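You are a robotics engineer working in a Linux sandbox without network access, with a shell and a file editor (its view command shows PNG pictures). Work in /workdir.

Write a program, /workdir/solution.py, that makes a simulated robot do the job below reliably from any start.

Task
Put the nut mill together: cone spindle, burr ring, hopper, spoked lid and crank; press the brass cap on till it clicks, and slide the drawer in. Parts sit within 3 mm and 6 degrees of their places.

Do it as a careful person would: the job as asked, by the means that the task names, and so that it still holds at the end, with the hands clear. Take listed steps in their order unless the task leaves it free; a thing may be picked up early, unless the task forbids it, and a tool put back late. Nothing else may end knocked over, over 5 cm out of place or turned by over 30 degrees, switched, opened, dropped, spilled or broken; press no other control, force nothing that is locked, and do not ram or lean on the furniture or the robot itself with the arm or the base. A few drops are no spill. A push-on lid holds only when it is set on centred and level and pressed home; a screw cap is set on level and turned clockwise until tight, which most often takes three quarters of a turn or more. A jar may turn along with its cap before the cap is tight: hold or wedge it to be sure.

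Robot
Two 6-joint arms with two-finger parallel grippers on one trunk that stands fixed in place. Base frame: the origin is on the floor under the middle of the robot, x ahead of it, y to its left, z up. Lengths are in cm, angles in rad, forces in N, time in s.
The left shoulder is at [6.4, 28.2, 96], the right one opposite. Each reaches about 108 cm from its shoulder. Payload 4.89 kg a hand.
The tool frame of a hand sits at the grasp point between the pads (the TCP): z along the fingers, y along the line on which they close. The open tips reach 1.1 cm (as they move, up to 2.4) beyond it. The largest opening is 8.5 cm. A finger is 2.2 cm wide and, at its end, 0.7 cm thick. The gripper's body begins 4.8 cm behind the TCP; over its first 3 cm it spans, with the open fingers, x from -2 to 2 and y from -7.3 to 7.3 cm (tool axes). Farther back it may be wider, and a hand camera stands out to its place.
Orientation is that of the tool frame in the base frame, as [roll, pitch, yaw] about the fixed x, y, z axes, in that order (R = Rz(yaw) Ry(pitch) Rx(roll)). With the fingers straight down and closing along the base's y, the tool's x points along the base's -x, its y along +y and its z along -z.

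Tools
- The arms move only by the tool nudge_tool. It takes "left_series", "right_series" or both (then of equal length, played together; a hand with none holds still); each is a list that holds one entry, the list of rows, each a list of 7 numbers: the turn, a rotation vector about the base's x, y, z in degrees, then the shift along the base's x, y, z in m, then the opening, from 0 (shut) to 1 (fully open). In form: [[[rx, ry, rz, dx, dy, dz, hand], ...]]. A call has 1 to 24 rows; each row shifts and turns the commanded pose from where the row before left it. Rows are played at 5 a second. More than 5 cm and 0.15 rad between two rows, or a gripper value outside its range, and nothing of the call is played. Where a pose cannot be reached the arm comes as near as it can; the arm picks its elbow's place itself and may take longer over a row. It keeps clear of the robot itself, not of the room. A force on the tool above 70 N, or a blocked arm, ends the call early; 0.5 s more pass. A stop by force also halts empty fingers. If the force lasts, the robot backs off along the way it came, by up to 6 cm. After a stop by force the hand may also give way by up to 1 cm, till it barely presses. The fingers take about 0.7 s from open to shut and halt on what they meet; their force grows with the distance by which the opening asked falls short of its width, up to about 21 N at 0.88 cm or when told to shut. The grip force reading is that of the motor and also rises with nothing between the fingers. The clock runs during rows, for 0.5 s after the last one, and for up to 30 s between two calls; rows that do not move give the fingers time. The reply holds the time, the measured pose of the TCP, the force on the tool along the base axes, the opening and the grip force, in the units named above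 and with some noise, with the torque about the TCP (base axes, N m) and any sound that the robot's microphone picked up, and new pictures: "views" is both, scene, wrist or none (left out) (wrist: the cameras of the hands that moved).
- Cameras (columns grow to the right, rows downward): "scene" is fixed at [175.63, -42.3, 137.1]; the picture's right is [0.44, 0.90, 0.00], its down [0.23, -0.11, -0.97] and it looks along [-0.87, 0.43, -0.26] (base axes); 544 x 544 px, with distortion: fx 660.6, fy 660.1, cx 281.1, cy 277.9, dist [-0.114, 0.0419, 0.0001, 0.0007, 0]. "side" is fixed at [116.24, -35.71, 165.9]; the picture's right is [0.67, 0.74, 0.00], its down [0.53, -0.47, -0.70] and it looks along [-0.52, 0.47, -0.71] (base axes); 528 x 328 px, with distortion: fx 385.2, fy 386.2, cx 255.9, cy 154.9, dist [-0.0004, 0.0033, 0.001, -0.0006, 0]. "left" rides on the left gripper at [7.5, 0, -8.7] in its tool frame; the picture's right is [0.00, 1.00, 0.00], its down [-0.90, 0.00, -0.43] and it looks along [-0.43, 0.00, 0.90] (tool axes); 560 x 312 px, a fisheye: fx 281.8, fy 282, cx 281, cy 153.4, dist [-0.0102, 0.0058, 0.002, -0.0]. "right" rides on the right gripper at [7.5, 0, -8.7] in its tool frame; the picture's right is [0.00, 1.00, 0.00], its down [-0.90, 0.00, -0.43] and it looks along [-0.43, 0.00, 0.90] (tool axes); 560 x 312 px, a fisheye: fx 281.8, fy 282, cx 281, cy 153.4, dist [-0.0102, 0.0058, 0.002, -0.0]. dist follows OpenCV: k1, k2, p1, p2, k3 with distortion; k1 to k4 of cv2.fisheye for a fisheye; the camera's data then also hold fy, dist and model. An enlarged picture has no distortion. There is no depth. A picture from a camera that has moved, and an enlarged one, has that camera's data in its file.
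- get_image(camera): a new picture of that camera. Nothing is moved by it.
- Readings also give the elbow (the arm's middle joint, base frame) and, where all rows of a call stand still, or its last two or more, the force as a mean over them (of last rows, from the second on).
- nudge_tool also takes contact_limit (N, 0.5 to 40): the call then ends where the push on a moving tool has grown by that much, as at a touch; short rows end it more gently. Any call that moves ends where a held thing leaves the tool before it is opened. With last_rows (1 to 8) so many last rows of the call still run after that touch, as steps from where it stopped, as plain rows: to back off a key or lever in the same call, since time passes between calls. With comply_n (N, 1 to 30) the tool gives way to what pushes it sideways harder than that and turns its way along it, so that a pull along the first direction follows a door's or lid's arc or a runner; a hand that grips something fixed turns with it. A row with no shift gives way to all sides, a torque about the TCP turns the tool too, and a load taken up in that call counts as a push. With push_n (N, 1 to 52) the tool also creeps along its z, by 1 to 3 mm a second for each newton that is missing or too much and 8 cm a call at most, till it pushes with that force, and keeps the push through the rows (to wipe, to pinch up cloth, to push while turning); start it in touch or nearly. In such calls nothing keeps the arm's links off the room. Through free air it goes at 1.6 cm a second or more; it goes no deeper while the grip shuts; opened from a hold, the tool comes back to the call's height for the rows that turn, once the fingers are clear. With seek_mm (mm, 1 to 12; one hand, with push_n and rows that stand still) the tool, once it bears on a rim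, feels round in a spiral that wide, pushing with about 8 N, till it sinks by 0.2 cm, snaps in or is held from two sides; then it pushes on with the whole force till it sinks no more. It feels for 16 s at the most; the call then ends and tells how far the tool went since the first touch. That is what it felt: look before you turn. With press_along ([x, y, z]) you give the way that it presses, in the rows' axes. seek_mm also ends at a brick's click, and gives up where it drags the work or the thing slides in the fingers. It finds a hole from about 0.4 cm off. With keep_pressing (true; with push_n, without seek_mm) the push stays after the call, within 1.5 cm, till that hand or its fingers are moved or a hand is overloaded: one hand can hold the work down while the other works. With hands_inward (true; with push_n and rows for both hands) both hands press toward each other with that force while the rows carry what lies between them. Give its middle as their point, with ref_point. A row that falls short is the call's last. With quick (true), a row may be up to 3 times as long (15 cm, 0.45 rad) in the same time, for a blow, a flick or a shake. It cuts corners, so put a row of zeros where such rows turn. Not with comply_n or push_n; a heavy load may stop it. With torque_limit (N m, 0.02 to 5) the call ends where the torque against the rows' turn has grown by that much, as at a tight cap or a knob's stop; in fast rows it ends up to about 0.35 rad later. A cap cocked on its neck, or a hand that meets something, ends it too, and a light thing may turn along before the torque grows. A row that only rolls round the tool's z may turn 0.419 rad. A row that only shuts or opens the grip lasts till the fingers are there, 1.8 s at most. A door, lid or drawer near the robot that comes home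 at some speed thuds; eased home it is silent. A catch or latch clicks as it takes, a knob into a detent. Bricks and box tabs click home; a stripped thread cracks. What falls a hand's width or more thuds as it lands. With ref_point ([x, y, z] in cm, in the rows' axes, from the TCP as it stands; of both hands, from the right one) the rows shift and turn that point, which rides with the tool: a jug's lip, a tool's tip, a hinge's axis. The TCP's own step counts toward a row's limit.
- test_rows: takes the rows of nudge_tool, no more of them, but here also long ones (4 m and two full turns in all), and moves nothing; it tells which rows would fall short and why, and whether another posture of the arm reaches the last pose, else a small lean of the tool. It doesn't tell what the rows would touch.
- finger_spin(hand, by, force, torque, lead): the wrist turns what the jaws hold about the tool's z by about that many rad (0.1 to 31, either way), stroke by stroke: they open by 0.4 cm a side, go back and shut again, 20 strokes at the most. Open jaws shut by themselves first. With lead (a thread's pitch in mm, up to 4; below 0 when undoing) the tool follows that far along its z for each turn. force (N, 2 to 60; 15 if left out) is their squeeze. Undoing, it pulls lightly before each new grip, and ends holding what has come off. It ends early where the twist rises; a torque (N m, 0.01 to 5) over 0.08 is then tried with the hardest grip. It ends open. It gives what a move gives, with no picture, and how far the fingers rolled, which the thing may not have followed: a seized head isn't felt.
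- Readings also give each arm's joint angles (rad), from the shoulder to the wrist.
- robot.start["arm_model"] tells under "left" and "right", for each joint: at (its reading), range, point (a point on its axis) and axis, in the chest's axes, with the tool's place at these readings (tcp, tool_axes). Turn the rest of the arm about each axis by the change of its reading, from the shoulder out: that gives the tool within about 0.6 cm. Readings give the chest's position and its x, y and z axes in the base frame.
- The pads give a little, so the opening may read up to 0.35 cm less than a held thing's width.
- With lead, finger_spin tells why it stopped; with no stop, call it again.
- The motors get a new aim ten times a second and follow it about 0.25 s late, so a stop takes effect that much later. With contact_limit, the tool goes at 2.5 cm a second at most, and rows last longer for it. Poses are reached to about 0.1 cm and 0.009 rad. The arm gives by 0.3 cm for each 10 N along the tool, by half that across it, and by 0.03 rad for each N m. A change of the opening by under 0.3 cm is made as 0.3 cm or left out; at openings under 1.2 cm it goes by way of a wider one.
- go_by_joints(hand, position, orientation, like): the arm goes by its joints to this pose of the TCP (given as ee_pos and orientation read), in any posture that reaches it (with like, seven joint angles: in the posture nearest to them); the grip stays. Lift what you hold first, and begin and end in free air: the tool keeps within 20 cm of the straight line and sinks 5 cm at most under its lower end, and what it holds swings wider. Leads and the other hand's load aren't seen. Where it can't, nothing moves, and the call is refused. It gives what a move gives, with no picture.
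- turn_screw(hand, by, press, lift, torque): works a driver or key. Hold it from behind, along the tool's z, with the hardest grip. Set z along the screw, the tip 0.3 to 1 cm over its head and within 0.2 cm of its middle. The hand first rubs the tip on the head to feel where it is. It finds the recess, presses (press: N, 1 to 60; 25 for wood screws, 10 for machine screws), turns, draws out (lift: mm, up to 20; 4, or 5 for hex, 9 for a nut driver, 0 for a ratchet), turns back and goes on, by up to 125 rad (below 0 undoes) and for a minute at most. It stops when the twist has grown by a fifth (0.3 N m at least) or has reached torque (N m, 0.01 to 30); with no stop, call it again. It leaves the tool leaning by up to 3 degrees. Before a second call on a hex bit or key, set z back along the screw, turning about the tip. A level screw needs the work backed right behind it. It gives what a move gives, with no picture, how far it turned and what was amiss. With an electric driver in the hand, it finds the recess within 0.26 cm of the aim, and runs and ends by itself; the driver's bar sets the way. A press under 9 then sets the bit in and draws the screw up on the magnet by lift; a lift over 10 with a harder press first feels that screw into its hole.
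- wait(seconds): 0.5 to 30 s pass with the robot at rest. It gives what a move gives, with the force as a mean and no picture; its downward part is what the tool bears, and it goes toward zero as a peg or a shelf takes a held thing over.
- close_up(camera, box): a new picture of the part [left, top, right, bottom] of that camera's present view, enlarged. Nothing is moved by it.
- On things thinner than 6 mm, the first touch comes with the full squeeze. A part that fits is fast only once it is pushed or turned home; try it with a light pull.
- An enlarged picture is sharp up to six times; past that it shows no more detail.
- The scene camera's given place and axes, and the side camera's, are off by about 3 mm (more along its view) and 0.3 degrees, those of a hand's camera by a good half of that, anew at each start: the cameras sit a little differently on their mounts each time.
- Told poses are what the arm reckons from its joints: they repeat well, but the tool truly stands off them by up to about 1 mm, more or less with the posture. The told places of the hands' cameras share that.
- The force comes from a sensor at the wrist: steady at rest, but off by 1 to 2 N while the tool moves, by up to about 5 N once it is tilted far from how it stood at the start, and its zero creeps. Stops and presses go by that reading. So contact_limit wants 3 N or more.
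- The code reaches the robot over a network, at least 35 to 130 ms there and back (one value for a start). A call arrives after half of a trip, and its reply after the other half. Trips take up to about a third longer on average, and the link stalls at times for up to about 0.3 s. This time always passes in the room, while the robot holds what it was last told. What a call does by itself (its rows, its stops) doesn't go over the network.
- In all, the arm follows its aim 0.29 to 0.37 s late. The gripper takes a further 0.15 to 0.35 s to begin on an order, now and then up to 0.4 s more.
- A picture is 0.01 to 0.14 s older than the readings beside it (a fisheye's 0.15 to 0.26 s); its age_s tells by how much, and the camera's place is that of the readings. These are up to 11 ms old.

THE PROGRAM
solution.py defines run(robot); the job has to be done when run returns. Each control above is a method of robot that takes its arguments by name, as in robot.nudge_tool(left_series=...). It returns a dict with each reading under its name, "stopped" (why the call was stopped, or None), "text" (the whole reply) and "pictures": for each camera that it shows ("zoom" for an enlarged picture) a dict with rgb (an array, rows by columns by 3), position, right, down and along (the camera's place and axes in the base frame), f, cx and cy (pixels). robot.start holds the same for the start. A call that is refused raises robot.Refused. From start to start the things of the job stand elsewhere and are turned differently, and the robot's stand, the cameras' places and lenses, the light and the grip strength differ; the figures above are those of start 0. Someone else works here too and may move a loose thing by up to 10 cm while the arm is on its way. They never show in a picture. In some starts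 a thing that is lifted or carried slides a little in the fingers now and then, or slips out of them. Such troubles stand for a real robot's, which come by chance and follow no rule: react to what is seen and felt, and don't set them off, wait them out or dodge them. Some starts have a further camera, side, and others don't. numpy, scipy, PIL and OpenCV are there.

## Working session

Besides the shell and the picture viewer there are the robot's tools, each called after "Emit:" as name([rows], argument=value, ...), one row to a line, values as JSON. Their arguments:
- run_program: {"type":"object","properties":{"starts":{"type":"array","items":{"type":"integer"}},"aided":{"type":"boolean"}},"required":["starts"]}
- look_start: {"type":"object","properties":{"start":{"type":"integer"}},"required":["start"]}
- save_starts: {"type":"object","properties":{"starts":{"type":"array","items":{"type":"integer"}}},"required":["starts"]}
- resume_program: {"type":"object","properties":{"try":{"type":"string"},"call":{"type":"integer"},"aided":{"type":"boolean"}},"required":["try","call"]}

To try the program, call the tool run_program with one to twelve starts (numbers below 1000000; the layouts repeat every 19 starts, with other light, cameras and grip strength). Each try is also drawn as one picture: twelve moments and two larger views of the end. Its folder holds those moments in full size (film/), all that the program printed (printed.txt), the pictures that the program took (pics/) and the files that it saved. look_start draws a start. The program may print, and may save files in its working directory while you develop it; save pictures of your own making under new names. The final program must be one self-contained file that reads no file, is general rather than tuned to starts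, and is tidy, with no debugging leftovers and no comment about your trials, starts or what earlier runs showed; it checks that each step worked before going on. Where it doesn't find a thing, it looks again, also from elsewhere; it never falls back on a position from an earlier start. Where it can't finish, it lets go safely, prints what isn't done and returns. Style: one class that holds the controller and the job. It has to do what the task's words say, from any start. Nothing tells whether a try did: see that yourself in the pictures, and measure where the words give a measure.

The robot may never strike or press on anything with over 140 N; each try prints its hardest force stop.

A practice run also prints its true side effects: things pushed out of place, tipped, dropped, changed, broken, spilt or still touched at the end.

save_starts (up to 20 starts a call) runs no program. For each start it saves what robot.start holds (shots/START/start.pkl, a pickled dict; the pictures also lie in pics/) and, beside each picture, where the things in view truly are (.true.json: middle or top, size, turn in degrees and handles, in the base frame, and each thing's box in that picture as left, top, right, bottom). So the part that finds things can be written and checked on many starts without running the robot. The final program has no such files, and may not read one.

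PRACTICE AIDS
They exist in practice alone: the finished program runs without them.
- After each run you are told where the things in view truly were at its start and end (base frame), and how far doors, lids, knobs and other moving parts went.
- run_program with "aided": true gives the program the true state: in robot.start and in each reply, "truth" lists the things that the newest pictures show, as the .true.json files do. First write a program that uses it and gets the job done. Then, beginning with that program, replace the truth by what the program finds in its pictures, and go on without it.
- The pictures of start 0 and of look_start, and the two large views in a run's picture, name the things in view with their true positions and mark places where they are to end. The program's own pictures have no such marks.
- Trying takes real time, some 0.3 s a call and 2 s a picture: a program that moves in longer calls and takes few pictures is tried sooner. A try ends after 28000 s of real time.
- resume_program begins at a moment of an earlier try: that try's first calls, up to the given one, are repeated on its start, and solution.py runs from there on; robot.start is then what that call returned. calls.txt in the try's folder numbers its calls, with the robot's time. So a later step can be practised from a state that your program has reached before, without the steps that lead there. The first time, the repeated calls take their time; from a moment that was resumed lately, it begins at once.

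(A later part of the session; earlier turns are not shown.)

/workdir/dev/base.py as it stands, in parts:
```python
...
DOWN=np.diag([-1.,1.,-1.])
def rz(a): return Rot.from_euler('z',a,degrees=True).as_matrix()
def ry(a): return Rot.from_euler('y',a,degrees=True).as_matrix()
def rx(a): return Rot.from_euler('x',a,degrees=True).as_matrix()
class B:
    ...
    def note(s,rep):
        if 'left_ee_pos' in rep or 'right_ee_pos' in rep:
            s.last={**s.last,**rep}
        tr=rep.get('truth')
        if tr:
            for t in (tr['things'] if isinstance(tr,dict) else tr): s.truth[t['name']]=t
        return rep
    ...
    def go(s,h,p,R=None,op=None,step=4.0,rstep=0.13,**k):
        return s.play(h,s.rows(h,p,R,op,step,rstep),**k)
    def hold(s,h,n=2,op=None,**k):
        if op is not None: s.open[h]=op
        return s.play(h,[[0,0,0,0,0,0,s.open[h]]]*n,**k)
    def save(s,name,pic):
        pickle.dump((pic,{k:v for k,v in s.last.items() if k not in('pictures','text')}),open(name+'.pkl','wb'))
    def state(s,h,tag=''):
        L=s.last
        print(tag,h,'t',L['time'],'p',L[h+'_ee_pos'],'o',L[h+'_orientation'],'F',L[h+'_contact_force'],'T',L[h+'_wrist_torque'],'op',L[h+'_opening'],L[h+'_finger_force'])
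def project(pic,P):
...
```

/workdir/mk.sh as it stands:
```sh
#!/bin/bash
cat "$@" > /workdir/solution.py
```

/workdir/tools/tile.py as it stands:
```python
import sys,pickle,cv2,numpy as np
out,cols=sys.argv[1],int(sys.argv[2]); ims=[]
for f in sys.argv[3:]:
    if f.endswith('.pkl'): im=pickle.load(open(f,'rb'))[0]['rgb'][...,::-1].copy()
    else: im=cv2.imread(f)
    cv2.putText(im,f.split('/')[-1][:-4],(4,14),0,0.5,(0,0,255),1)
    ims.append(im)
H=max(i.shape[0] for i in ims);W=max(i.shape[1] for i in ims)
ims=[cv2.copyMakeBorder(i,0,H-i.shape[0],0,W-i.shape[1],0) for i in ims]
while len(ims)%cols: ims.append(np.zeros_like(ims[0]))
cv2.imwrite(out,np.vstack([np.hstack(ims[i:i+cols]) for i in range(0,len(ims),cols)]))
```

View /tmp/a.png

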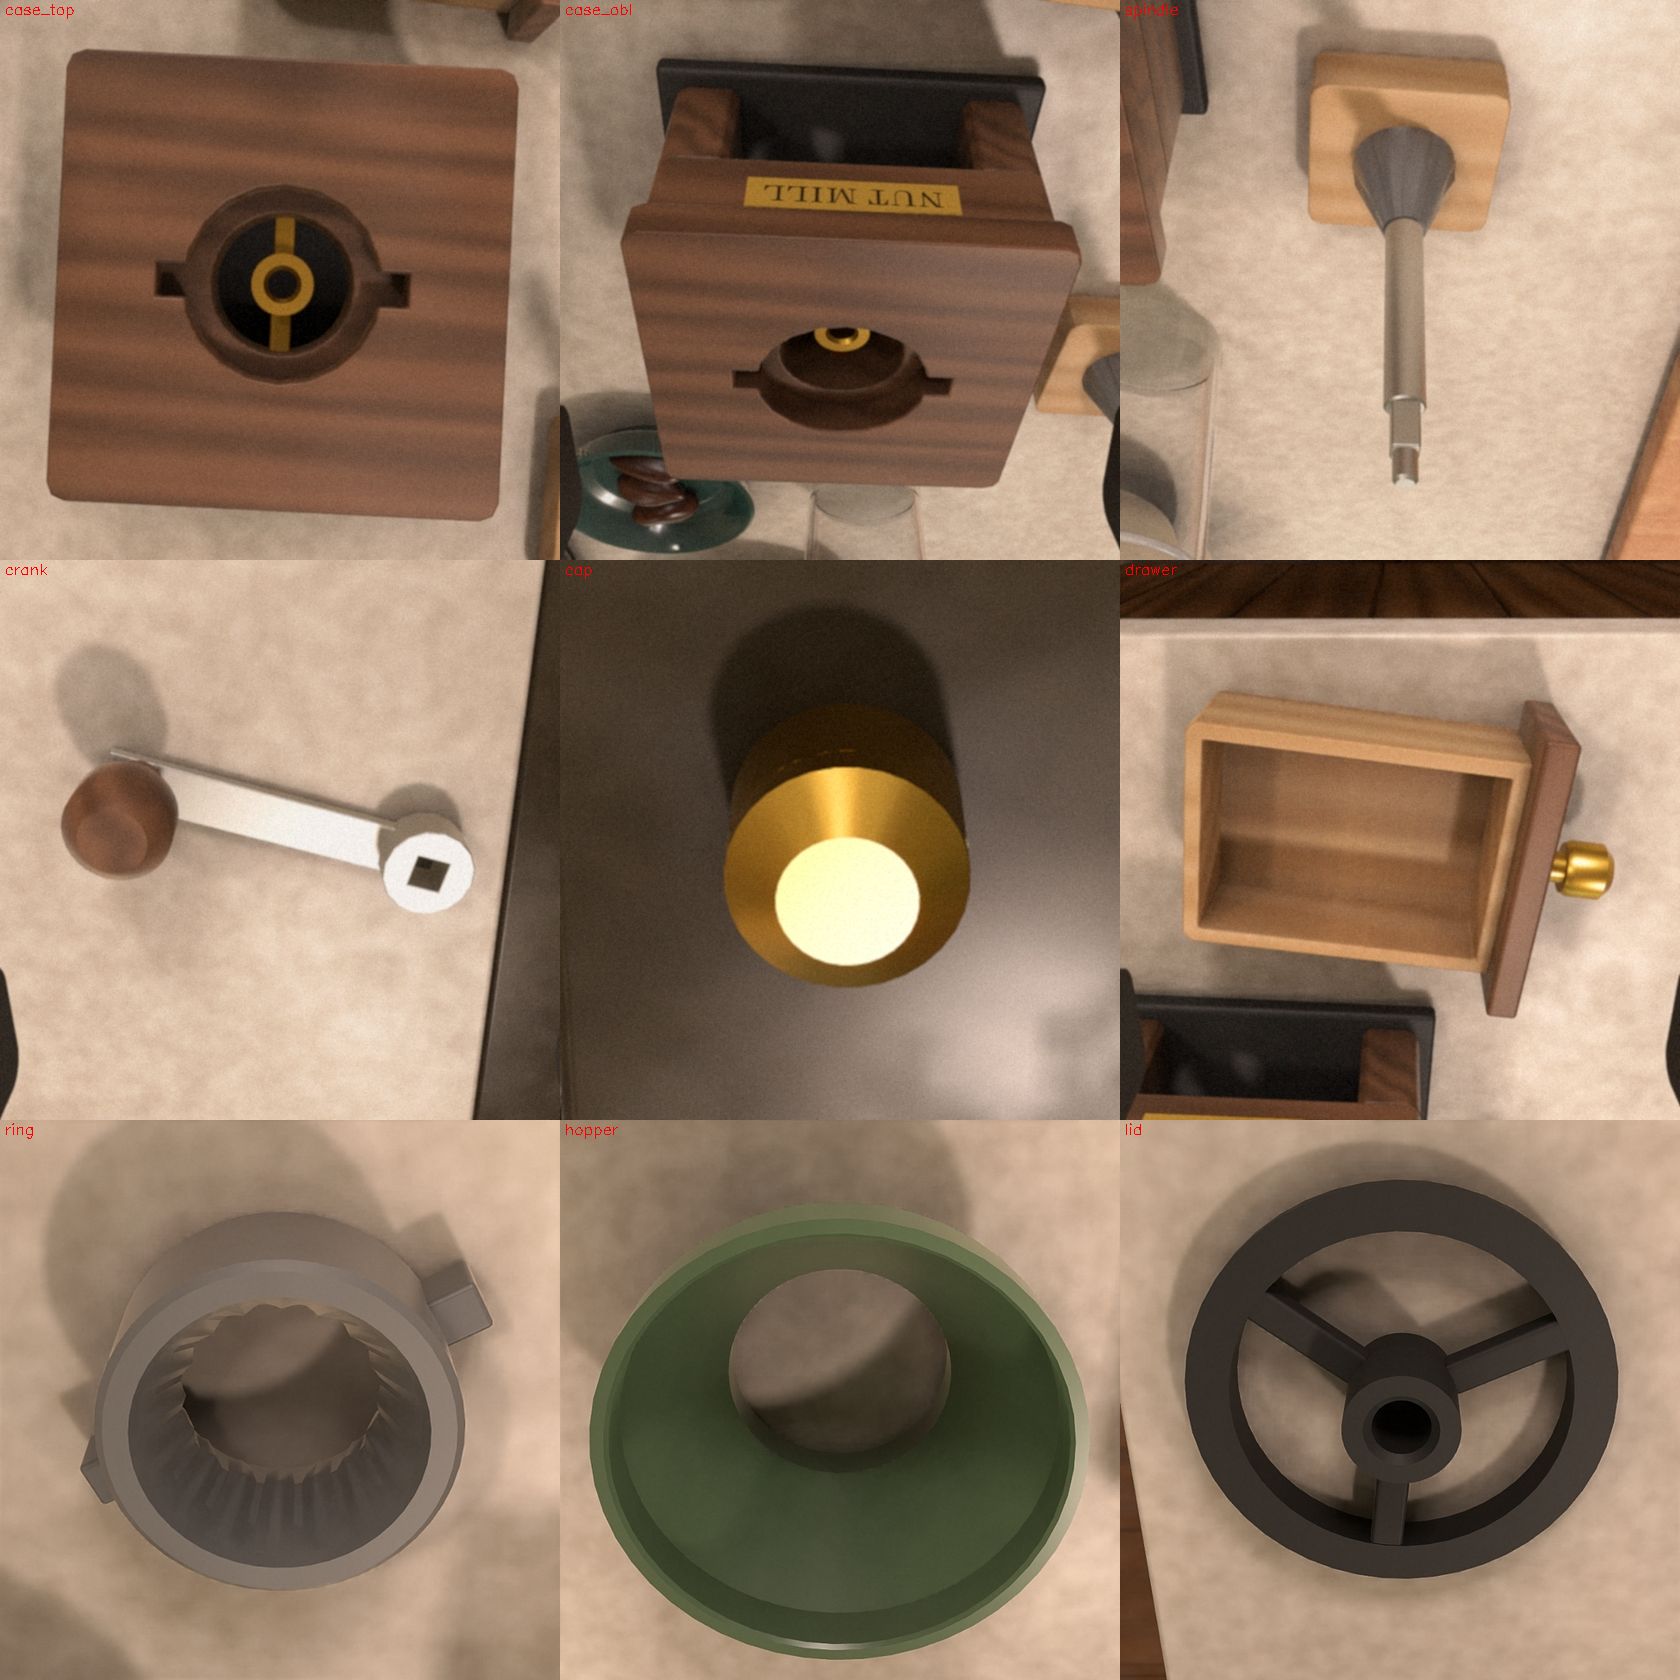

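```bash
cd /workdir; cat > dev/e2.py <<'E'
CAM=np.array([7.5,0,-8.7]); AL=np.array([-0.43,0,0.9]); AL=AL/np.linalg.norm(AL)
def run(robot):
    b=B(robot)
    T=dict(b.truth)
    C=lambda n:np.array(T[n]['centre'])
    def snap(h,name,c,half):
        pic=b.note(robot.get_image(camera=h))['pictures'][h]
        dist=np.linalg.norm(c-pic['position'])
        u,v=project(pic,c)[0]; w=half/dist*282
        rep=robot.close_up(camera=h,box=[int(u-w),int(v-w),int(u+w),int(v+w)])
        b.save(name,rep['pictures']['zoom'])
    S=np.array([58.,0,122])
    def viewer(v,dist):
        sg=1 if v=='right' else -1
        R=rz(90*sg)@ry(-64.5)@DOWN
        b.go(v,S-R@AL*dist-R@CAM,R); b.state(v)
    def show(h,name,grip,yaw,op,dz,half,under=True):
        v='left' if h=='right' else 'right'; sg=1 if h=='right' else -1
        R=rz(yaw)@DOWN
        b.go(h,[grip[0],grip[1],116],R,op)
        b.go(h,grip+[0,0,2],R); b.hold(h,1); b.go(h,grip,R,step=1); b.hold(h,1,0); b.hold(h,2); b.state(h,name+' gripped')
        b.go(h,[grip[0],grip[1],120],R,step=2); b.hold(h,3); b.state(h,name+' lifted')
        R1=rz(90*sg)@DOWN
        b.go(h,S+[0,0,dz],R1); b.hold(h,2)
        snap(v,name+'_side',S,half)
        if under:
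            R2=rx(60*sg)@R1
            b.go(h,S-R2[:,2]*dz,R2); b.hold(h,2)
            snap(v,name+'_under',S,half*0.8)
            b.go(h,S+[0,0,dz],R1)
        b.go(h,[grip[0],grip[1],120],R)
        b.go(h,grip+[0,0,2],R); b.hold(h,1); b.go(h,grip+[0,0,.1],R,step=.5); b.hold(h,1,op)
        b.go(h,[grip[0],grip[1],118],R)
    viewer('right',27)
    c=C('cone spindle'); show('left','spindle',np.array([c[0],c[1],101.5]),-5,.5,4.5,8)
    c=C('brass cap'); show('left','cap',np.array([c[0],c[1],92.8]),0,.5,1.9,2.5)
    c=C('crank'); a=np.radians(T['crank']['yaw']); c=c-4.0*np.array([np.cos(a),np.sin(a),0])
    show('left','crank',np.array([c[0],c[1],92.6]),-16,.5,1.5,4)
    c=C('mill drawer'); show('left','drawer',np.array([c[0],c[1]-1.5,93.5]),82,1,1.5,8,False)
    b.go('left',[50,35,122],DOWN,1)
    b.go('right',[50,-25,122],DOWN,1)
    viewer('left',27)
    c=C('burr ring'); show('right','ring',np.array([c[0],c[1],93.5]),-63,1,2.4,4.5)
    c=C('spoked lid'); show('right','lid',np.array([c[0],c[1],93.6]),0,.55,2.4,6.5)
    c=C('hopper'); show('right','hopper',np.array([c[0],c[1]-4.7,96.9]),0,.4,3,10)
E
./mk.sh dev/base.py dev/e2.py
```

```text
(no output)
```

Emit:
run_program(starts=[13], aided=true)

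```text
start 13: the program ran to its end; ended at 279 s after 160 calls; force stops 0; side effects: none; picture: runs/004_start13/film.png
truly, at the start (base frame, cm): nut mill case middle [63.9, 4.7, 94.2], turned -93.0 degrees; cone spindle middle [72.0, 17.2, 97.1], turned -95.0 degrees; burr ring middle [49.4, -7.3, 91.2], turned 117.0 degrees; hopper middle [61.3, -11.8, 92.7], turned -99.0 degrees; spoked lid middle [64.8, -26.0, 91.3], turned -157.0 degrees; crank middle [56.4, 26.7, 92.0], turned -106.0 degrees; mill drawer middle [50.2, 10.2, 92.2], turned 172.0 degrees; brass cap middle [54.6, 35.9, 90.9], turned -73.0 degrees; spindle block middle [72.0, 17.2, 90.9], turned -95.0 degrees; teaspoon middle [78.5, -22.0, 90.7], turned -82.0 degrees; dried date middle [80.2, -5.6, 91.5], turned -95.0 degrees; kitchen scale tare button middle [88.4, -26.5, 91.9], slid to -0.0 (shut 0.0, open 0.2); dried date middle [82.3, -5.7, 91.4], turned -88.0 degrees; date dish middle [82.5, -5.5, 91.4], turned -90.0 degrees; drinking glass middle [84.5, 6.0, 95.5], turned -90.0 degrees
truly, at the end (base frame, cm): nut mill case middle [63.9, 4.7, 94.2], turned -93.0 degrees; cone spindle middle [80.1, 17.8, 92.1], turned -84.0 degrees; burr ring middle [49.4, -7.2, 91.2], turned 122.0 degrees; hopper middle [61.2, -11.8, 92.7], turned -101.0 degrees; spoked lid middle [64.9, -26.0, 91.3], turned -157.0 degrees; crank middle [56.3, 26.7, 92.0], turned -109.0 degrees; mill drawer middle [50.4, 10.1, 92.2], turned 172.0 degrees; brass cap middle [54.6, 35.9, 90.9], turned -72.0 degrees; teaspoon middle [78.5, -22.0, 90.7], turned -82.0 degrees; dried date middle [80.2, -5.6, 91.5], turned -95.0 degrees; dried date middle [82.3, -5.7, 91.4], turned -88.0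 degrees; date dish middle [82.5, -5.5, 91.4], turned -90.0 degrees; dried date middle [84.8, -5.4, 91.5], turned -82.0 degrees; spindle block middle [72.0, 17.2, 90.9], turned -95.0 degrees; kitchen scale tare button middle [88.4, -26.5, 91.9], slid to -0.0 (shut 0.0, open 0.2); drinking glass middle [84.5, 6.0, 95.5], turned -90.0 degrees
truly, parts that move: kitchen scale tare button slides from 0 (shut) to 2 (open) mm: -0 at the start, -0 to -0 on the way, -0 at the end
 right t 3.9 p [58.02, -15.85, 125.06] o [3.14, 1.124, -1.578] F [0.4, 0.3, -1.4] T [0.18, 0.02, 0.04] op 8.53 0.0
spindle gripped left t 12.8 p [72.04, 17.17, 101.44] o [3.14, 0.003, 3.054] F [-0.1, -0.1, 0.7] T [0.05, -0.03, 0.01] op 1.2 20.9
spindle lifted left t 17.0 p [72.03, 17.17, 120.08] o [3.138, -0.002, 3.054] F [0.1, 0.2, -1.4] T [-0.02, 0.0, -0.02] op 1.2 20.9
cap gripped left t 49.3 p [54.54, 35.87, 92.82] o [3.14, 0.002, 3.14] F [-0.2, 0.1, 0.6] T [0.01, -0.04, 0.0] op 2.08 20.5
cap lifted left t 54.4 p [54.57, 35.91, 119.94] o [-3.138, -0.005, 3.14] F [-0.2, -0.4, 0.0] T [0.07, -0.04, 0.0] op 2.08 20.7
crank gripped left t 86.4 p [57.51, 30.59, 92.77] o [-3.137, 0.003, 2.863] F [-0.3, 0.3, 3.4] T [0.04, 0.01, 0.04] op 2.48 21.0
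crank lifted left t 91.4 p [57.46, 30.56, 119.85] o [-3.141, -0.002, 2.861] F [0.0, -0.8, -0.7] T [0.18, -0.03, -0.02] op 2.48 20.7
drawer gripped left t 124.8 p [50.21, 8.73, 93.5] o [-3.136, 0.0, -1.71] F [0.0, -0.4, 0.3] T [0.06, 0.01, 0.02] op 7.2 21.1
drawer lifted left t 129.8 p [50.21, 8.74, 119.97] o [-3.141, 0.002, -1.71] F [0.3, -0.2, -1.0] T [0.03, 0.03, -0.01] op 7.2 20.5
 left t 161.6 p [58.06, 15.91, 124.96] o [3.133, 1.133, 1.566] F [1.2, -0.7, -0.2] T [-0.03, -0.03, -0.11] op 8.53 0.1
ring gripped right t 171.9 p [49.45, -7.3, 93.54] o [3.14, -0.002, 2.044] F [0.4, 0.1, 0.0] T [-0.03, 0.05, -0.01] op 5.15 21.5
ring lifted right t 176.9 p [49.42, -7.34, 119.98] o [3.138, -0.002, 2.044] F [0.1, 0.3, -1.3] T [-0.05, -0.01, -0.03] op 5.15 20.4
lid gripped right t 213.6 p [64.81, -26.03, 93.56] o [-3.142, 0.0, 3.14] F [-0.9, -0.9, 0.3] T [0.08, -0.12, 0.01] op 2.4 20.7
lid lifted right t 218.6 p [64.77, -26.04, 120.04] o [-3.142, 0.0, 3.14] F [-0.5, 0.2, -1.5] T [-0.06, -0.11, -0.02] op 2.4 20.9
hopper gripped right t 250.4 p [61.3, -16.47, 96.93] o [-3.137, -0.002, 3.138] F [-0.3, 0.2, 0.0] T [0.02, -0.02, 0.03] op 0.35 17.2
hopper lifted right t 254.9 p [61.35, -16.46, 119.92] o [-3.14, -0.002, -3.138] F [-0.5, -0.5, -1.6] T [-0.01, -0.12, 0.01] op 0.35 17.6
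```

```bash
cd /workdir; f=runs/004_start13; python3 tools/tile.py /tmp/a.png 3 $f/{spindle_side,spindle_under,cap_side,cap_under,crank_side,crank_under}.pkl;  python3 tools/tile.py /tmp/b.png 3 $f/{drawer_side,ring_side,ring_under,lid_side,lid_under,hopper_side,hopper_under}.pkl
```

```text
(no output)
```

View /tmp/a.png

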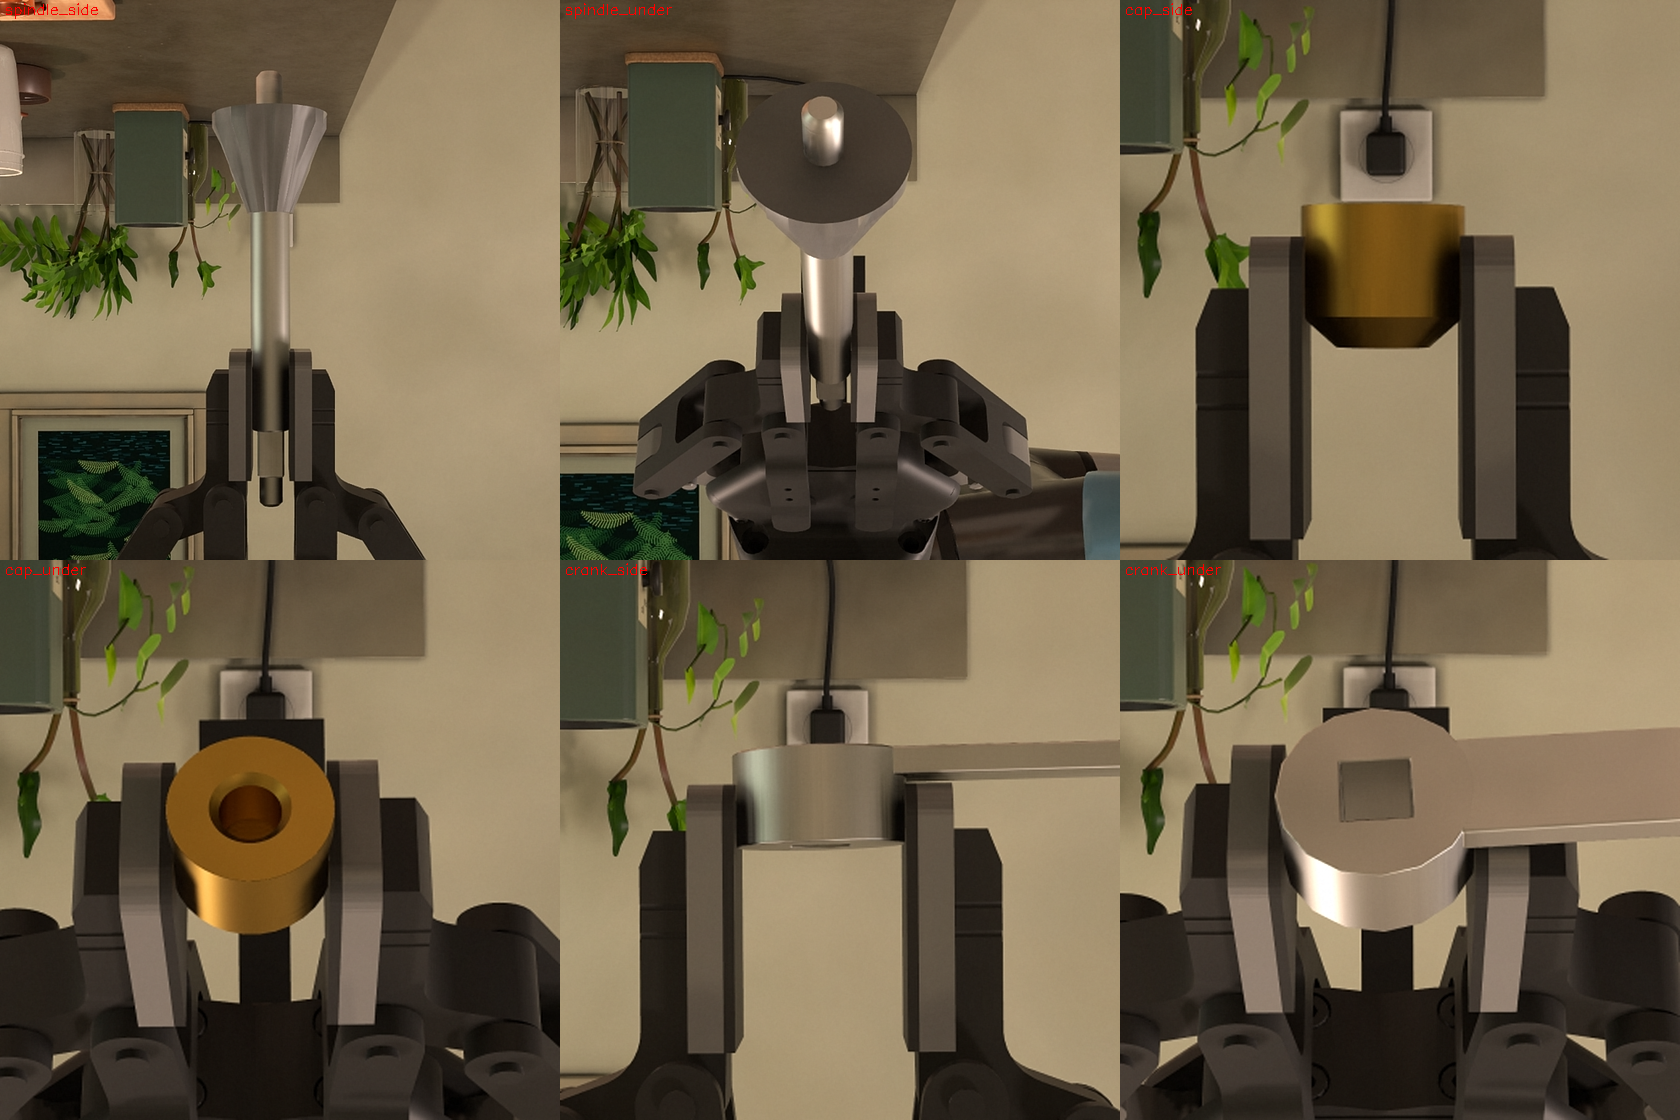

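View /tmp/b.png

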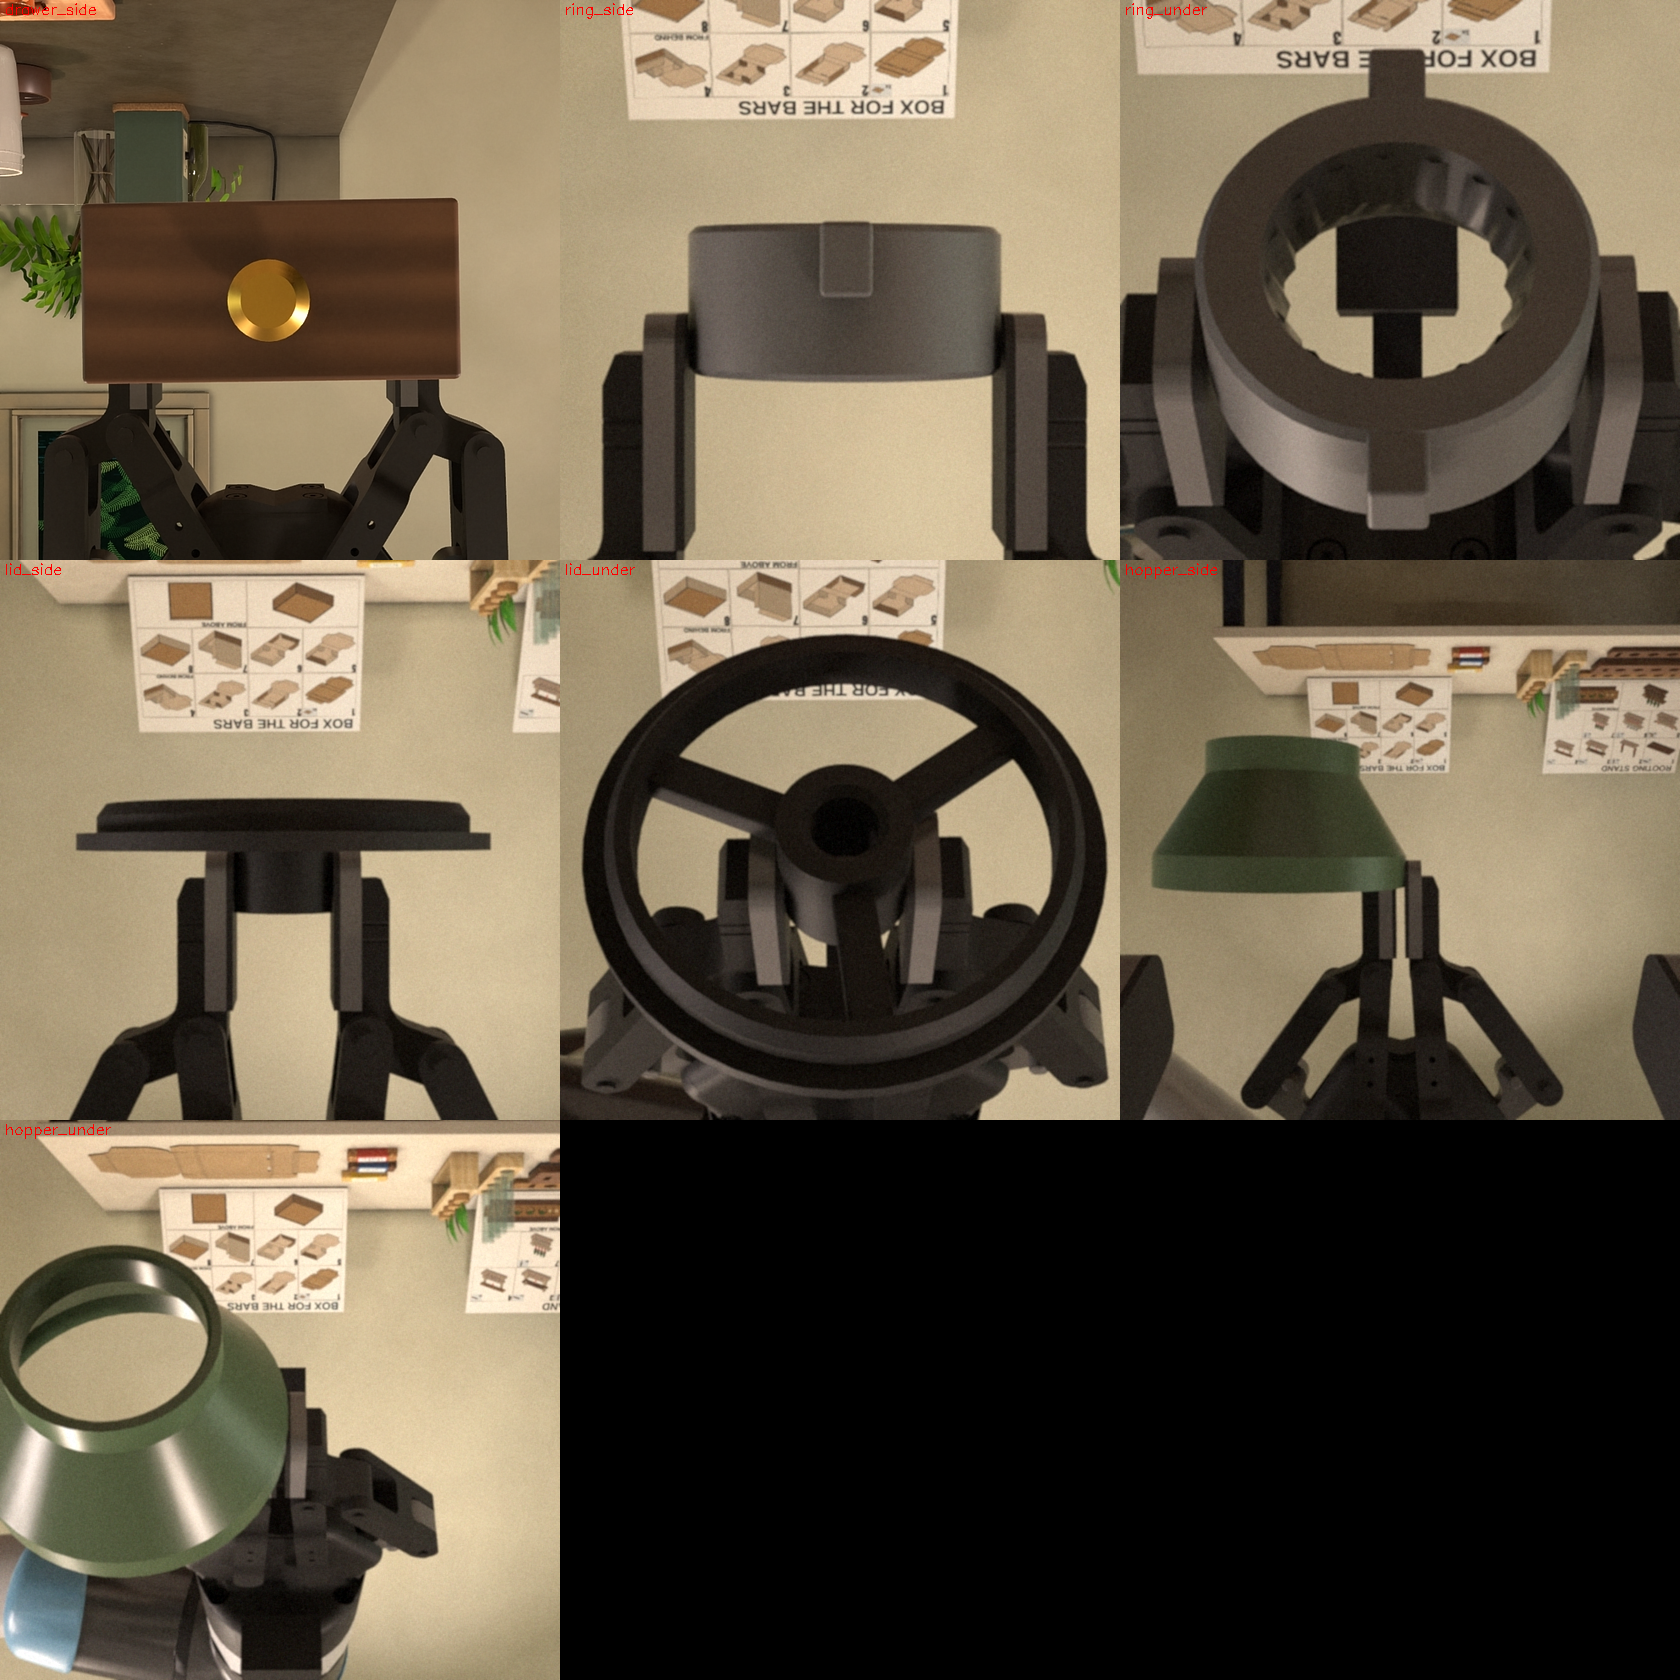

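```bash
cd /workdir; cat > tools/meas.py <<'E'
import pickle,numpy as np
def load(f): return pickle.load(open(f,'rb'))
def ray(pic,u,v): return pic['along']+(u-pic['cx'])/pic['f']*pic['right']+(v-pic['cy'])/pic['f']*pic['down']
def hit(pic,u,v,ax,val):
    d=ray(pic,u,v); return pic['position']+d*(val-pic['position'][ax])/d[ax]
E
cat > /tmp/m.py <<'E'
import sys; sys.path.insert(0,'tools')
from meas import *
np.set_printoptions(precision=2,suppress=True)
def side(n,h,pts,off=(0,0),y=0):
    pic,L=load(f'runs/004_start13/{n}.pkl'); t=np.array(L[h+'_ee_pos'])
    print(n,t)
    for k,(u,v) in pts.items(): print('  ',k,hit(pic,u-off[0],v-off[1],1,t[1]+y)-t)
side('spindle_side','left',dict(foot=(268,71),pinL=(256,90),pinR=(281,90),baseL=(212,106),baseR=(327,106),cylL=(213,128),ctopL=(247,212),ctopR=(292,212),shL=(251,260),shR=(290,260),shtop=(270,431),sqL=(258,450),sqR=(284,450),sqtop=(270,478),pL=(260,490),pR=(282,490),top=(270,506),tip=(240,349),padtop=(240,481)))
side('cap_side','left',dict(bL=(1301,206),bR=(1465,206),c=(1307,317),tL=(1333,347),tR=(1433,347),tip=(1280,237)),(1120,0))
side('crank_side','left',dict(bL=(733,752),bR=(893,746),t=(738,842),arm=(1000,742),arm2=(1000,770),tip=(715,786)),(560,560))
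side('ring_side','right',dict(bL=(688,228),bR=(1001,228),t=(695,375),tip=(665,314)),(560,0))
side('ring_side','right',dict(l0=(821,222),l1=(872,296)),(560,0),3.3)
side('lid_side','right',dict(bL=(104,803),sL=(97,815),sR=(470,815),fL=(76,834),fR=(490,834),ft=(76,849),hub=(236,911),tip=(220,825)),(0,560))
side('hopper_side','right',dict(bL=(1206,741),bR=(1359,741),n=(1206,770),rL=(1152,856),rR=(1406,856),top=(1152,886),tip=(1412,861),kn=(1330,965),el=(1243,1093),palm=(1400,1038)),(1120,560))
def top(n,z,pts,off):
    pic,L=load(f'runs/003_start13/{n}.pkl'); print(n)
    P={k:hit(pic,u-off[0],v-off[1],2,z) for k,(u,v) in pts.items()}
    for k in P: print('  ',k,P[k])
top('case_top',98.5,dict(L=(58,270),R=(509,295),T=(292,58),B=(272,511),hT=(285,184),hB=(280,383),nL=(155,278),nR=(410,291),n1=(156,261),n2=(155,296)),(0,0))
top('case_top',97.3,dict(iT=(285,216),iB=(280,352),iL=(215,281),iR=(354,287)),(0,0))
top('case_top',95,dict(bL=(251,284),bR=(314,284),hL=(263,284),hR=(302,284),iL=(268,284),iR=(297,284)),(0,0))
top('ring',92.4,dict(L=(96,1425),R=(465,1425),iL=(128,1430),iR=(431,1430)),(0,1120))
top('hopper',95.5,dict(L=(589,1438),R=(1088,1438),iL=(604,1438),iR=(1075,1438)),(560,1120))
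top('hopper',91.2,dict(L=(729,1367),R=(950,1367)),(560,1120))
top('lid',92.6,dict(L=(1342,1430),R=(1462,1430),cL=(1363,1428),cR=(1440,1428),hL=(1372,1428),hR=(1432,1428)),(1120,1120))
top('lid',91.1,dict(L=(1185,1380),R=(1618,1380),iL=(1238,1380),iR=(1567,1380)),(1120,1120))
top('crank',91.4,dict(L=(384,871),R=(473,871),a=(418,856),b=(449,863),c=(438,893),d=(407,885)),(0,560))
top('crank',93,dict(L=(62,820),R=(178,820)),(0,560))
top('drawer',94,dict(a=(1187,725),b=(1184,937),c=(1530,765),d=(1480,970)),(1120,560))
top('drawer',94.4,dict(a=(1550,738),b=(1582,743),c=(1515,1018),d=(1487,1015)),(1120,560))
E
python3 /tmp/m.py
```

```text
spindle_side [ 58.01   0.02 126.54]
   foot [  0.33  -0.   -10.98]
   pinL [  0.7  -0.  -10.4]
   pinR [ -0.06  -0.   -10.4 ]
   baseL [ 2.05 -0.   -9.92]
   baseR [-1.47 -0.   -9.91]
   cylL [ 2.02 -0.   -9.25]
   ctopL [ 0.99 -0.   -6.68]
   ctopR [-0.39 -0.   -6.67]
   shL [ 0.87 -0.   -5.21]
   shR [-0.32 -0.   -5.21]
   shtop [ 0.3  -0.    0.01]
   sqL [ 0.67 -0.    0.59]
   sqR [-0.12 -0.    0.59]
   sqtop [ 0.31 -0.    1.45]
   pL [ 0.61 -0.    1.81]
   pR [-0.06 -0.    1.81]
   top [ 0.31 -0.    2.3 ]
   tip [ 1.21 -0.   -2.49]
   padtop [ 1.22 -0.    1.54]
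cap_side [ 57.95   0.03 123.86]
   bL [ 1.35  0.   -2.87]
   bR [-0.76  0.   -2.87]
   c [ 1.27  0.   -1.44]
   tL [ 0.94  0.   -1.06]
   tR [-0.35  0.   -1.05]
   tip [ 1.62  0.   -2.47]
crank_side [ 58.01  -0.05 123.57]
   bL [ 1.56 -0.   -2.91]
   bR [-0.76 -0.   -2.99]
   t [ 1.49 -0.   -1.61]
   arm [-2.31 -0.   -3.04]
   arm2 [-2.31 -0.   -2.64]
   tip [ 1.82 -0.   -2.42]
ring_side [ 58.07   0.07 124.4 ]
   bL [-2.56  0.   -3.33]
   bR [ 2.55  0.   -3.32]
   t [-2.46  0.   -0.93]
   tip [-2.95  0.   -1.93]
ring_side [ 58.07   0.07 124.4 ]
   l0 [-0.36  3.3  -3.3 ]
   l1 [ 0.37  3.3  -2.24]
lid_side [ 58.02  -0.03 124.42]
   bL [-4.34 -0.   -3.42]
   sL [-4.51 -0.   -3.13]
   sR [ 4.54 -0.   -3.11]
   fL [-5.02 -0.   -2.67]
   fR [ 5.03 -0.   -2.65]
   ft [-5.03 -0.   -2.31]
   hub [-1.15 -0.   -0.79]
   tip [-1.53 -0.   -2.88]
hopper_side [ 57.96   0.02 125.01]
   bL [-7.68 -0.   -7.01]
   bR [-1.62 -0.   -6.99]
   n [-7.68 -0.   -5.86]
   rL [-9.84 -0.   -2.46]
   rR [ 0.22 -0.   -2.44]
   top [-9.84 -0.   -1.28]
   tip [ 0.46 -0.   -2.24]
   kn [-2.8  -0.    1.88]
   el [-6.28 -0.    6.96]
   palm [-0.03 -0.    4.79]
case_top
   L [63.58 -1.22 98.5 ]
   R [64.28 10.77 98.5 ]
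   T [57.96  5.02 98.5 ]
   B [70.    4.46 98.5 ]
   hT [61.31  4.82 98.5 ]
   hB [66.6   4.68 98.5 ]
   nL [63.8   1.36 98.5 ]
   nR [64.16  8.14 98.5 ]
   n1 [63.35  1.39 98.5 ]
   n2 [64.28  1.36 98.5 ]
case_top
   iT [62.08  4.83 97.3 ]
   iB [65.87  4.68 97.3 ]
   iL [63.89  2.87 97.3 ]
   iR [64.07  6.75 97.3 ]
case_top
   bL [63.99  3.8  95.  ]
   bR [63.99  5.71 95.  ]
   hL [63.99  4.16 95.  ]
   hR [63.99  5.35 95.  ]
   iL [63.99  4.31 95.  ]
   iR [63.99  5.2  95.  ]
ring
   L [49.2 -9.9 92.4]
   R [49.2  -4.78 92.4 ]
   iL [49.28 -9.46 92.4 ]
   iR [49.27 -5.25 92.4 ]
hopper
   L [ 60.77 -16.76  95.5 ]
   R [60.76 -6.9  95.5 ]
   iL [ 60.76 -16.47  95.5 ]
   iR [60.76 -7.15 95.5 ]
hopper
   L [ 61.09 -14.47  91.2 ]
   R [61.09 -9.18 91.2 ]
lid
   L [ 64.84 -27.32  92.6 ]
   R [ 64.87 -24.71  92.6 ]
   cL [ 64.8  -26.87  92.6 ]
   cR [ 64.81 -25.19  92.6 ]
   hL [ 64.8  -26.67  92.6 ]
   hR [ 64.81 -25.37  92.6 ]
lid
   L [ 64.28 -31.02  91.1 ]
   R [ 64.37 -21.05  91.1 ]
   iL [ 64.29 -29.8   91.1 ]
   iR [ 64.36 -22.22  91.1 ]
crank
   L [57.59 29.4  91.4 ]
   R [57.59 31.76 91.4 ]
   a [57.14 30.27 91.4 ]
   b [57.35 31.11 91.4 ]
   c [58.25 30.89 91.4 ]
   d [58.01 30.04 91.4 ]
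crank
   L [55.4  21.53 93.  ]
   R [55.4  24.25 93.  ]
drawer
   a [45.89  4.47 94.  ]
   b [52.55  3.58 94.  ]
   c [47.02 13.71 94.  ]
   d [53.75 12.64 94.  ]
drawer
   a [46.12 14.12 94.4 ]
   b [46.26 14.98 94.4 ]
   c [55.29 13.78 94.4 ]
   d [55.18 12.89 94.4 ]
```

Emit:
save_starts(starts=[19,27,38,46])

```text
shots/19: start.pkl, pics/000_scene.true.json, pics/000_right.true.json, pics/000_left.true.json, pics/000_side.true.json
shots/27: start.pkl, pics/000_scene.true.json, pics/000_right.true.json, pics/000_left.true.json, pics/000_side.true.json
shots/38: start.pkl, pics/000_scene.true.json, pics/000_right.true.json, pics/000_left.true.json, pics/000_side.true.json
shots/46: start.pkl, pics/000_scene.true.json, pics/000_right.true.json, pics/000_left.true.json, pics/000_side.true.json
```

```bash
cd /workdir; cat > /tmp/m.py <<'E'
import pickle,json,numpy as np,cv2
from scipy.spatial.transform import Rotation as Rot
np.set_printoptions(precision=3,suppress=True,linewidth=200)
for i in [0,1,2,3,4,5,6,7,19,38,8,27,46]:
    s=pickle.load(open(f'shots/{i}/start.pkl','rb'))
    out=[]
    for h in('left','right'):
        R=Rot.from_euler('xyz',s[h+'_orientation']).as_matrix(); p=s['pictures'][h]
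        out+=[R.T@(p['position']-s[h+'_ee_pos']),R.T@p['along'],p['f'],p['cx']]
    T={t['name']:t for c in s['pictures'] for t in json.load(open(f'shots/{i}/pics/000_{c}.true.json'))['things']}
    print(i,*out,T['nut mill case']['centre'],T['nut mill case']['yaw'],T['crank']['centre'],list(s['pictures']))
E
python3 /tmp/m.py
```

```text
0 [ 7.53   0.013 -8.79 ] [-0.43  -0.001  0.903] 281.8 281.0 [ 7.39   0.008 -8.71 ] [-0.431 -0.002  0.902] 281.8 281.0 [77.4, 12.2, 94.2] 154.0 [71.1, 29.6, 92.0] ['scene', 'right', 'left', 'side']
1 [ 7.478 -0.008 -8.755] [-0.431  0.     0.902] 281.8 281.0 [ 7.6   -0.149 -8.7  ] [-0.431 -0.001  0.903] 281.8 281.0 [80.0, 14.3, 94.2] -84.0 [68.5, 33.0, 92.0] ['scene', 'right', 'left', 'side']
2 [ 7.517  0.046 -8.765] [-0.43   0.001  0.903] 281.8 281.0 [ 7.49  -0.122 -8.74 ] [-0.43  -0.     0.903] 281.8 281.0 [76.1, 8.0, 94.2] -74.0 [91.4, 29.1, 92.0] ['scene', 'right', 'left', 'side']
3 [ 7.47  -0.058 -8.78 ] [-0.43  -0.001  0.903] 281.8 281.0 [ 7.673 -0.018 -8.715] [-0.429 -0.001  0.903] 281.8 281.0 [78.4, 19.8, 94.2] 173.0 [98.3, 33.2, 92.0] ['scene', 'right', 'left', 'side']
4 [ 7.46   0.059 -8.79 ] [-0.431  0.001  0.902] 281.8 281.0 [ 7.527 -0.137 -8.695] [-0.431  0.001  0.902] 281.8 281.0 [73.7, 7.1, 94.2] -82.0 [64.9, 43.4, 92.0] ['scene', 'right', 'left', 'side']
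5 [ 7.552 -0.02  -8.815] [-0.429 -0.002  0.903] 281.8 281.0 [ 7.52   0.178 -8.71 ] [-0.43  -0.001  0.903] 281.8 281.0 [69.3, 6.2, 94.2] -98.0 [64.0, 37.6, 92.0] ['scene', 'right', 'left', 'side']
6 [ 7.5    0.052 -8.8  ] [-0.43  -0.001  0.903] 281.8 281.0 [ 7.43  -0.135 -8.69 ] [-0.43  -0.002  0.903] 281.8 281.0 [82.5, 4.7, 94.2] -89.0 [78.3, 41.3, 92.0] ['scene', 'right', 'left', 'side']
7 [ 7.57  -0.002 -8.76 ] [-0.429 -0.001  0.903] 281.8 281.0 [ 7.43   0.098 -8.72 ] [-0.43  -0.     0.903] 281.8 281.0 [78.9, 14.5, 94.2] -93.0 [90.5, 18.8, 92.0] ['scene', 'right', 'left', 'side']
19 [ 7.53   0.062 -8.8  ] [-0.432 -0.002  0.902] 281.8 281.0 [ 7.352 -0.127 -8.735] [-0.43  -0.002  0.903] 281.8 281.0 [77.4, 12.2, 94.2] 154.0 [71.1, 29.6, 92.0] ['scene', 'right', 'left', 'side']
38 [ 7.527 -0.047 -8.765] [-0.429  0.001  0.903] 281.8 281.0 [ 7.56   0.128 -8.74 ] [-0.43  -0.001  0.903] 281.8 281.0 [77.4, 12.2, 94.2] 154.0 [71.1, 29.6, 92.0] ['scene', 'right', 'left', 'side']
8 [ 7.637 -0.017 -8.735] [-0.432 -0.001  0.902] 281.8 281.0 [ 7.51   0.122 -8.73 ] [-0.432  0.001  0.902] 281.8 281.0 [75.7, -3.6, 94.2] 93.0 [67.1, 25.3, 92.0] ['scene', 'right', 'left', 'side']
27 [ 7.49 -0.03 -8.78] [-0.43   0.002  0.903] 281.8 281.0 [ 7.623  0.04  -8.735] [-0.429  0.     0.903] 281.8 281.0 [75.7, -3.6, 94.2] 93.0 [67.1, 25.3, 92.0] ['scene', 'right', 'left', 'side']
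46 [ 7.55   0.001 -8.78 ] [-0.43  -0.001  0.903] 281.8 281.0 [ 7.39   0.042 -8.69 ] [-0.432 -0.001  0.902] 281.8 281.0 [75.7, -3.6, 94.2] 93.0 [67.1, 25.3, 92.0] ['scene', 'right', 'left', 'side']
```

```bash
cd /workdir; cat > /tmp/m.py <<'E'
import pickle,json,numpy as np,cv2
from scipy.spatial.transform import Rotation as Rot
from scipy import ndimage as ni
np.set_printoptions(precision=2,suppress=True,linewidth=200)
exec(open('dev/base.py').read())
ims=[]
for h in('left','right'):
  row=[]
  for i in [0,3,5,7,19,38,8,27]:
    s=pickle.load(open(f'shots/{i}/start.pkl','rb'))
    R=Rot.from_euler('xyz',s[h+'_orientation']).as_matrix(); p=s['pictures'][h]
    w=s[h+'_opening']/2
    pts=np.array([[1.1,-w,1.1],[-1.1,-w,1.1],[1.1,-w,-2.7],[1.1,-w-.7,1.1],[1.1,-w-.7,-2.7]])@R.T+s[h+'_ee_pos']
    uv=project(p,pts)
    im=cv2.resize(p['rgb'][180:270,120:200],None,fx=3,fy=3,interpolation=cv2.INTER_CUBIC)
    im=(255*(im/255.)**0.6).astype(np.uint8)
    for u,v in uv: cv2.circle(im,(int((u-120+.5)*3),int((v-180+.5)*3)),2,(255,0,0),-1)
    row.append(im)
  ims.append(np.hstack(row))
cv2.imwrite('/tmp/a.png',np.vstack(ims)[...,::-1])
E
python3 /tmp/m.py
```

```text
(no output)
```

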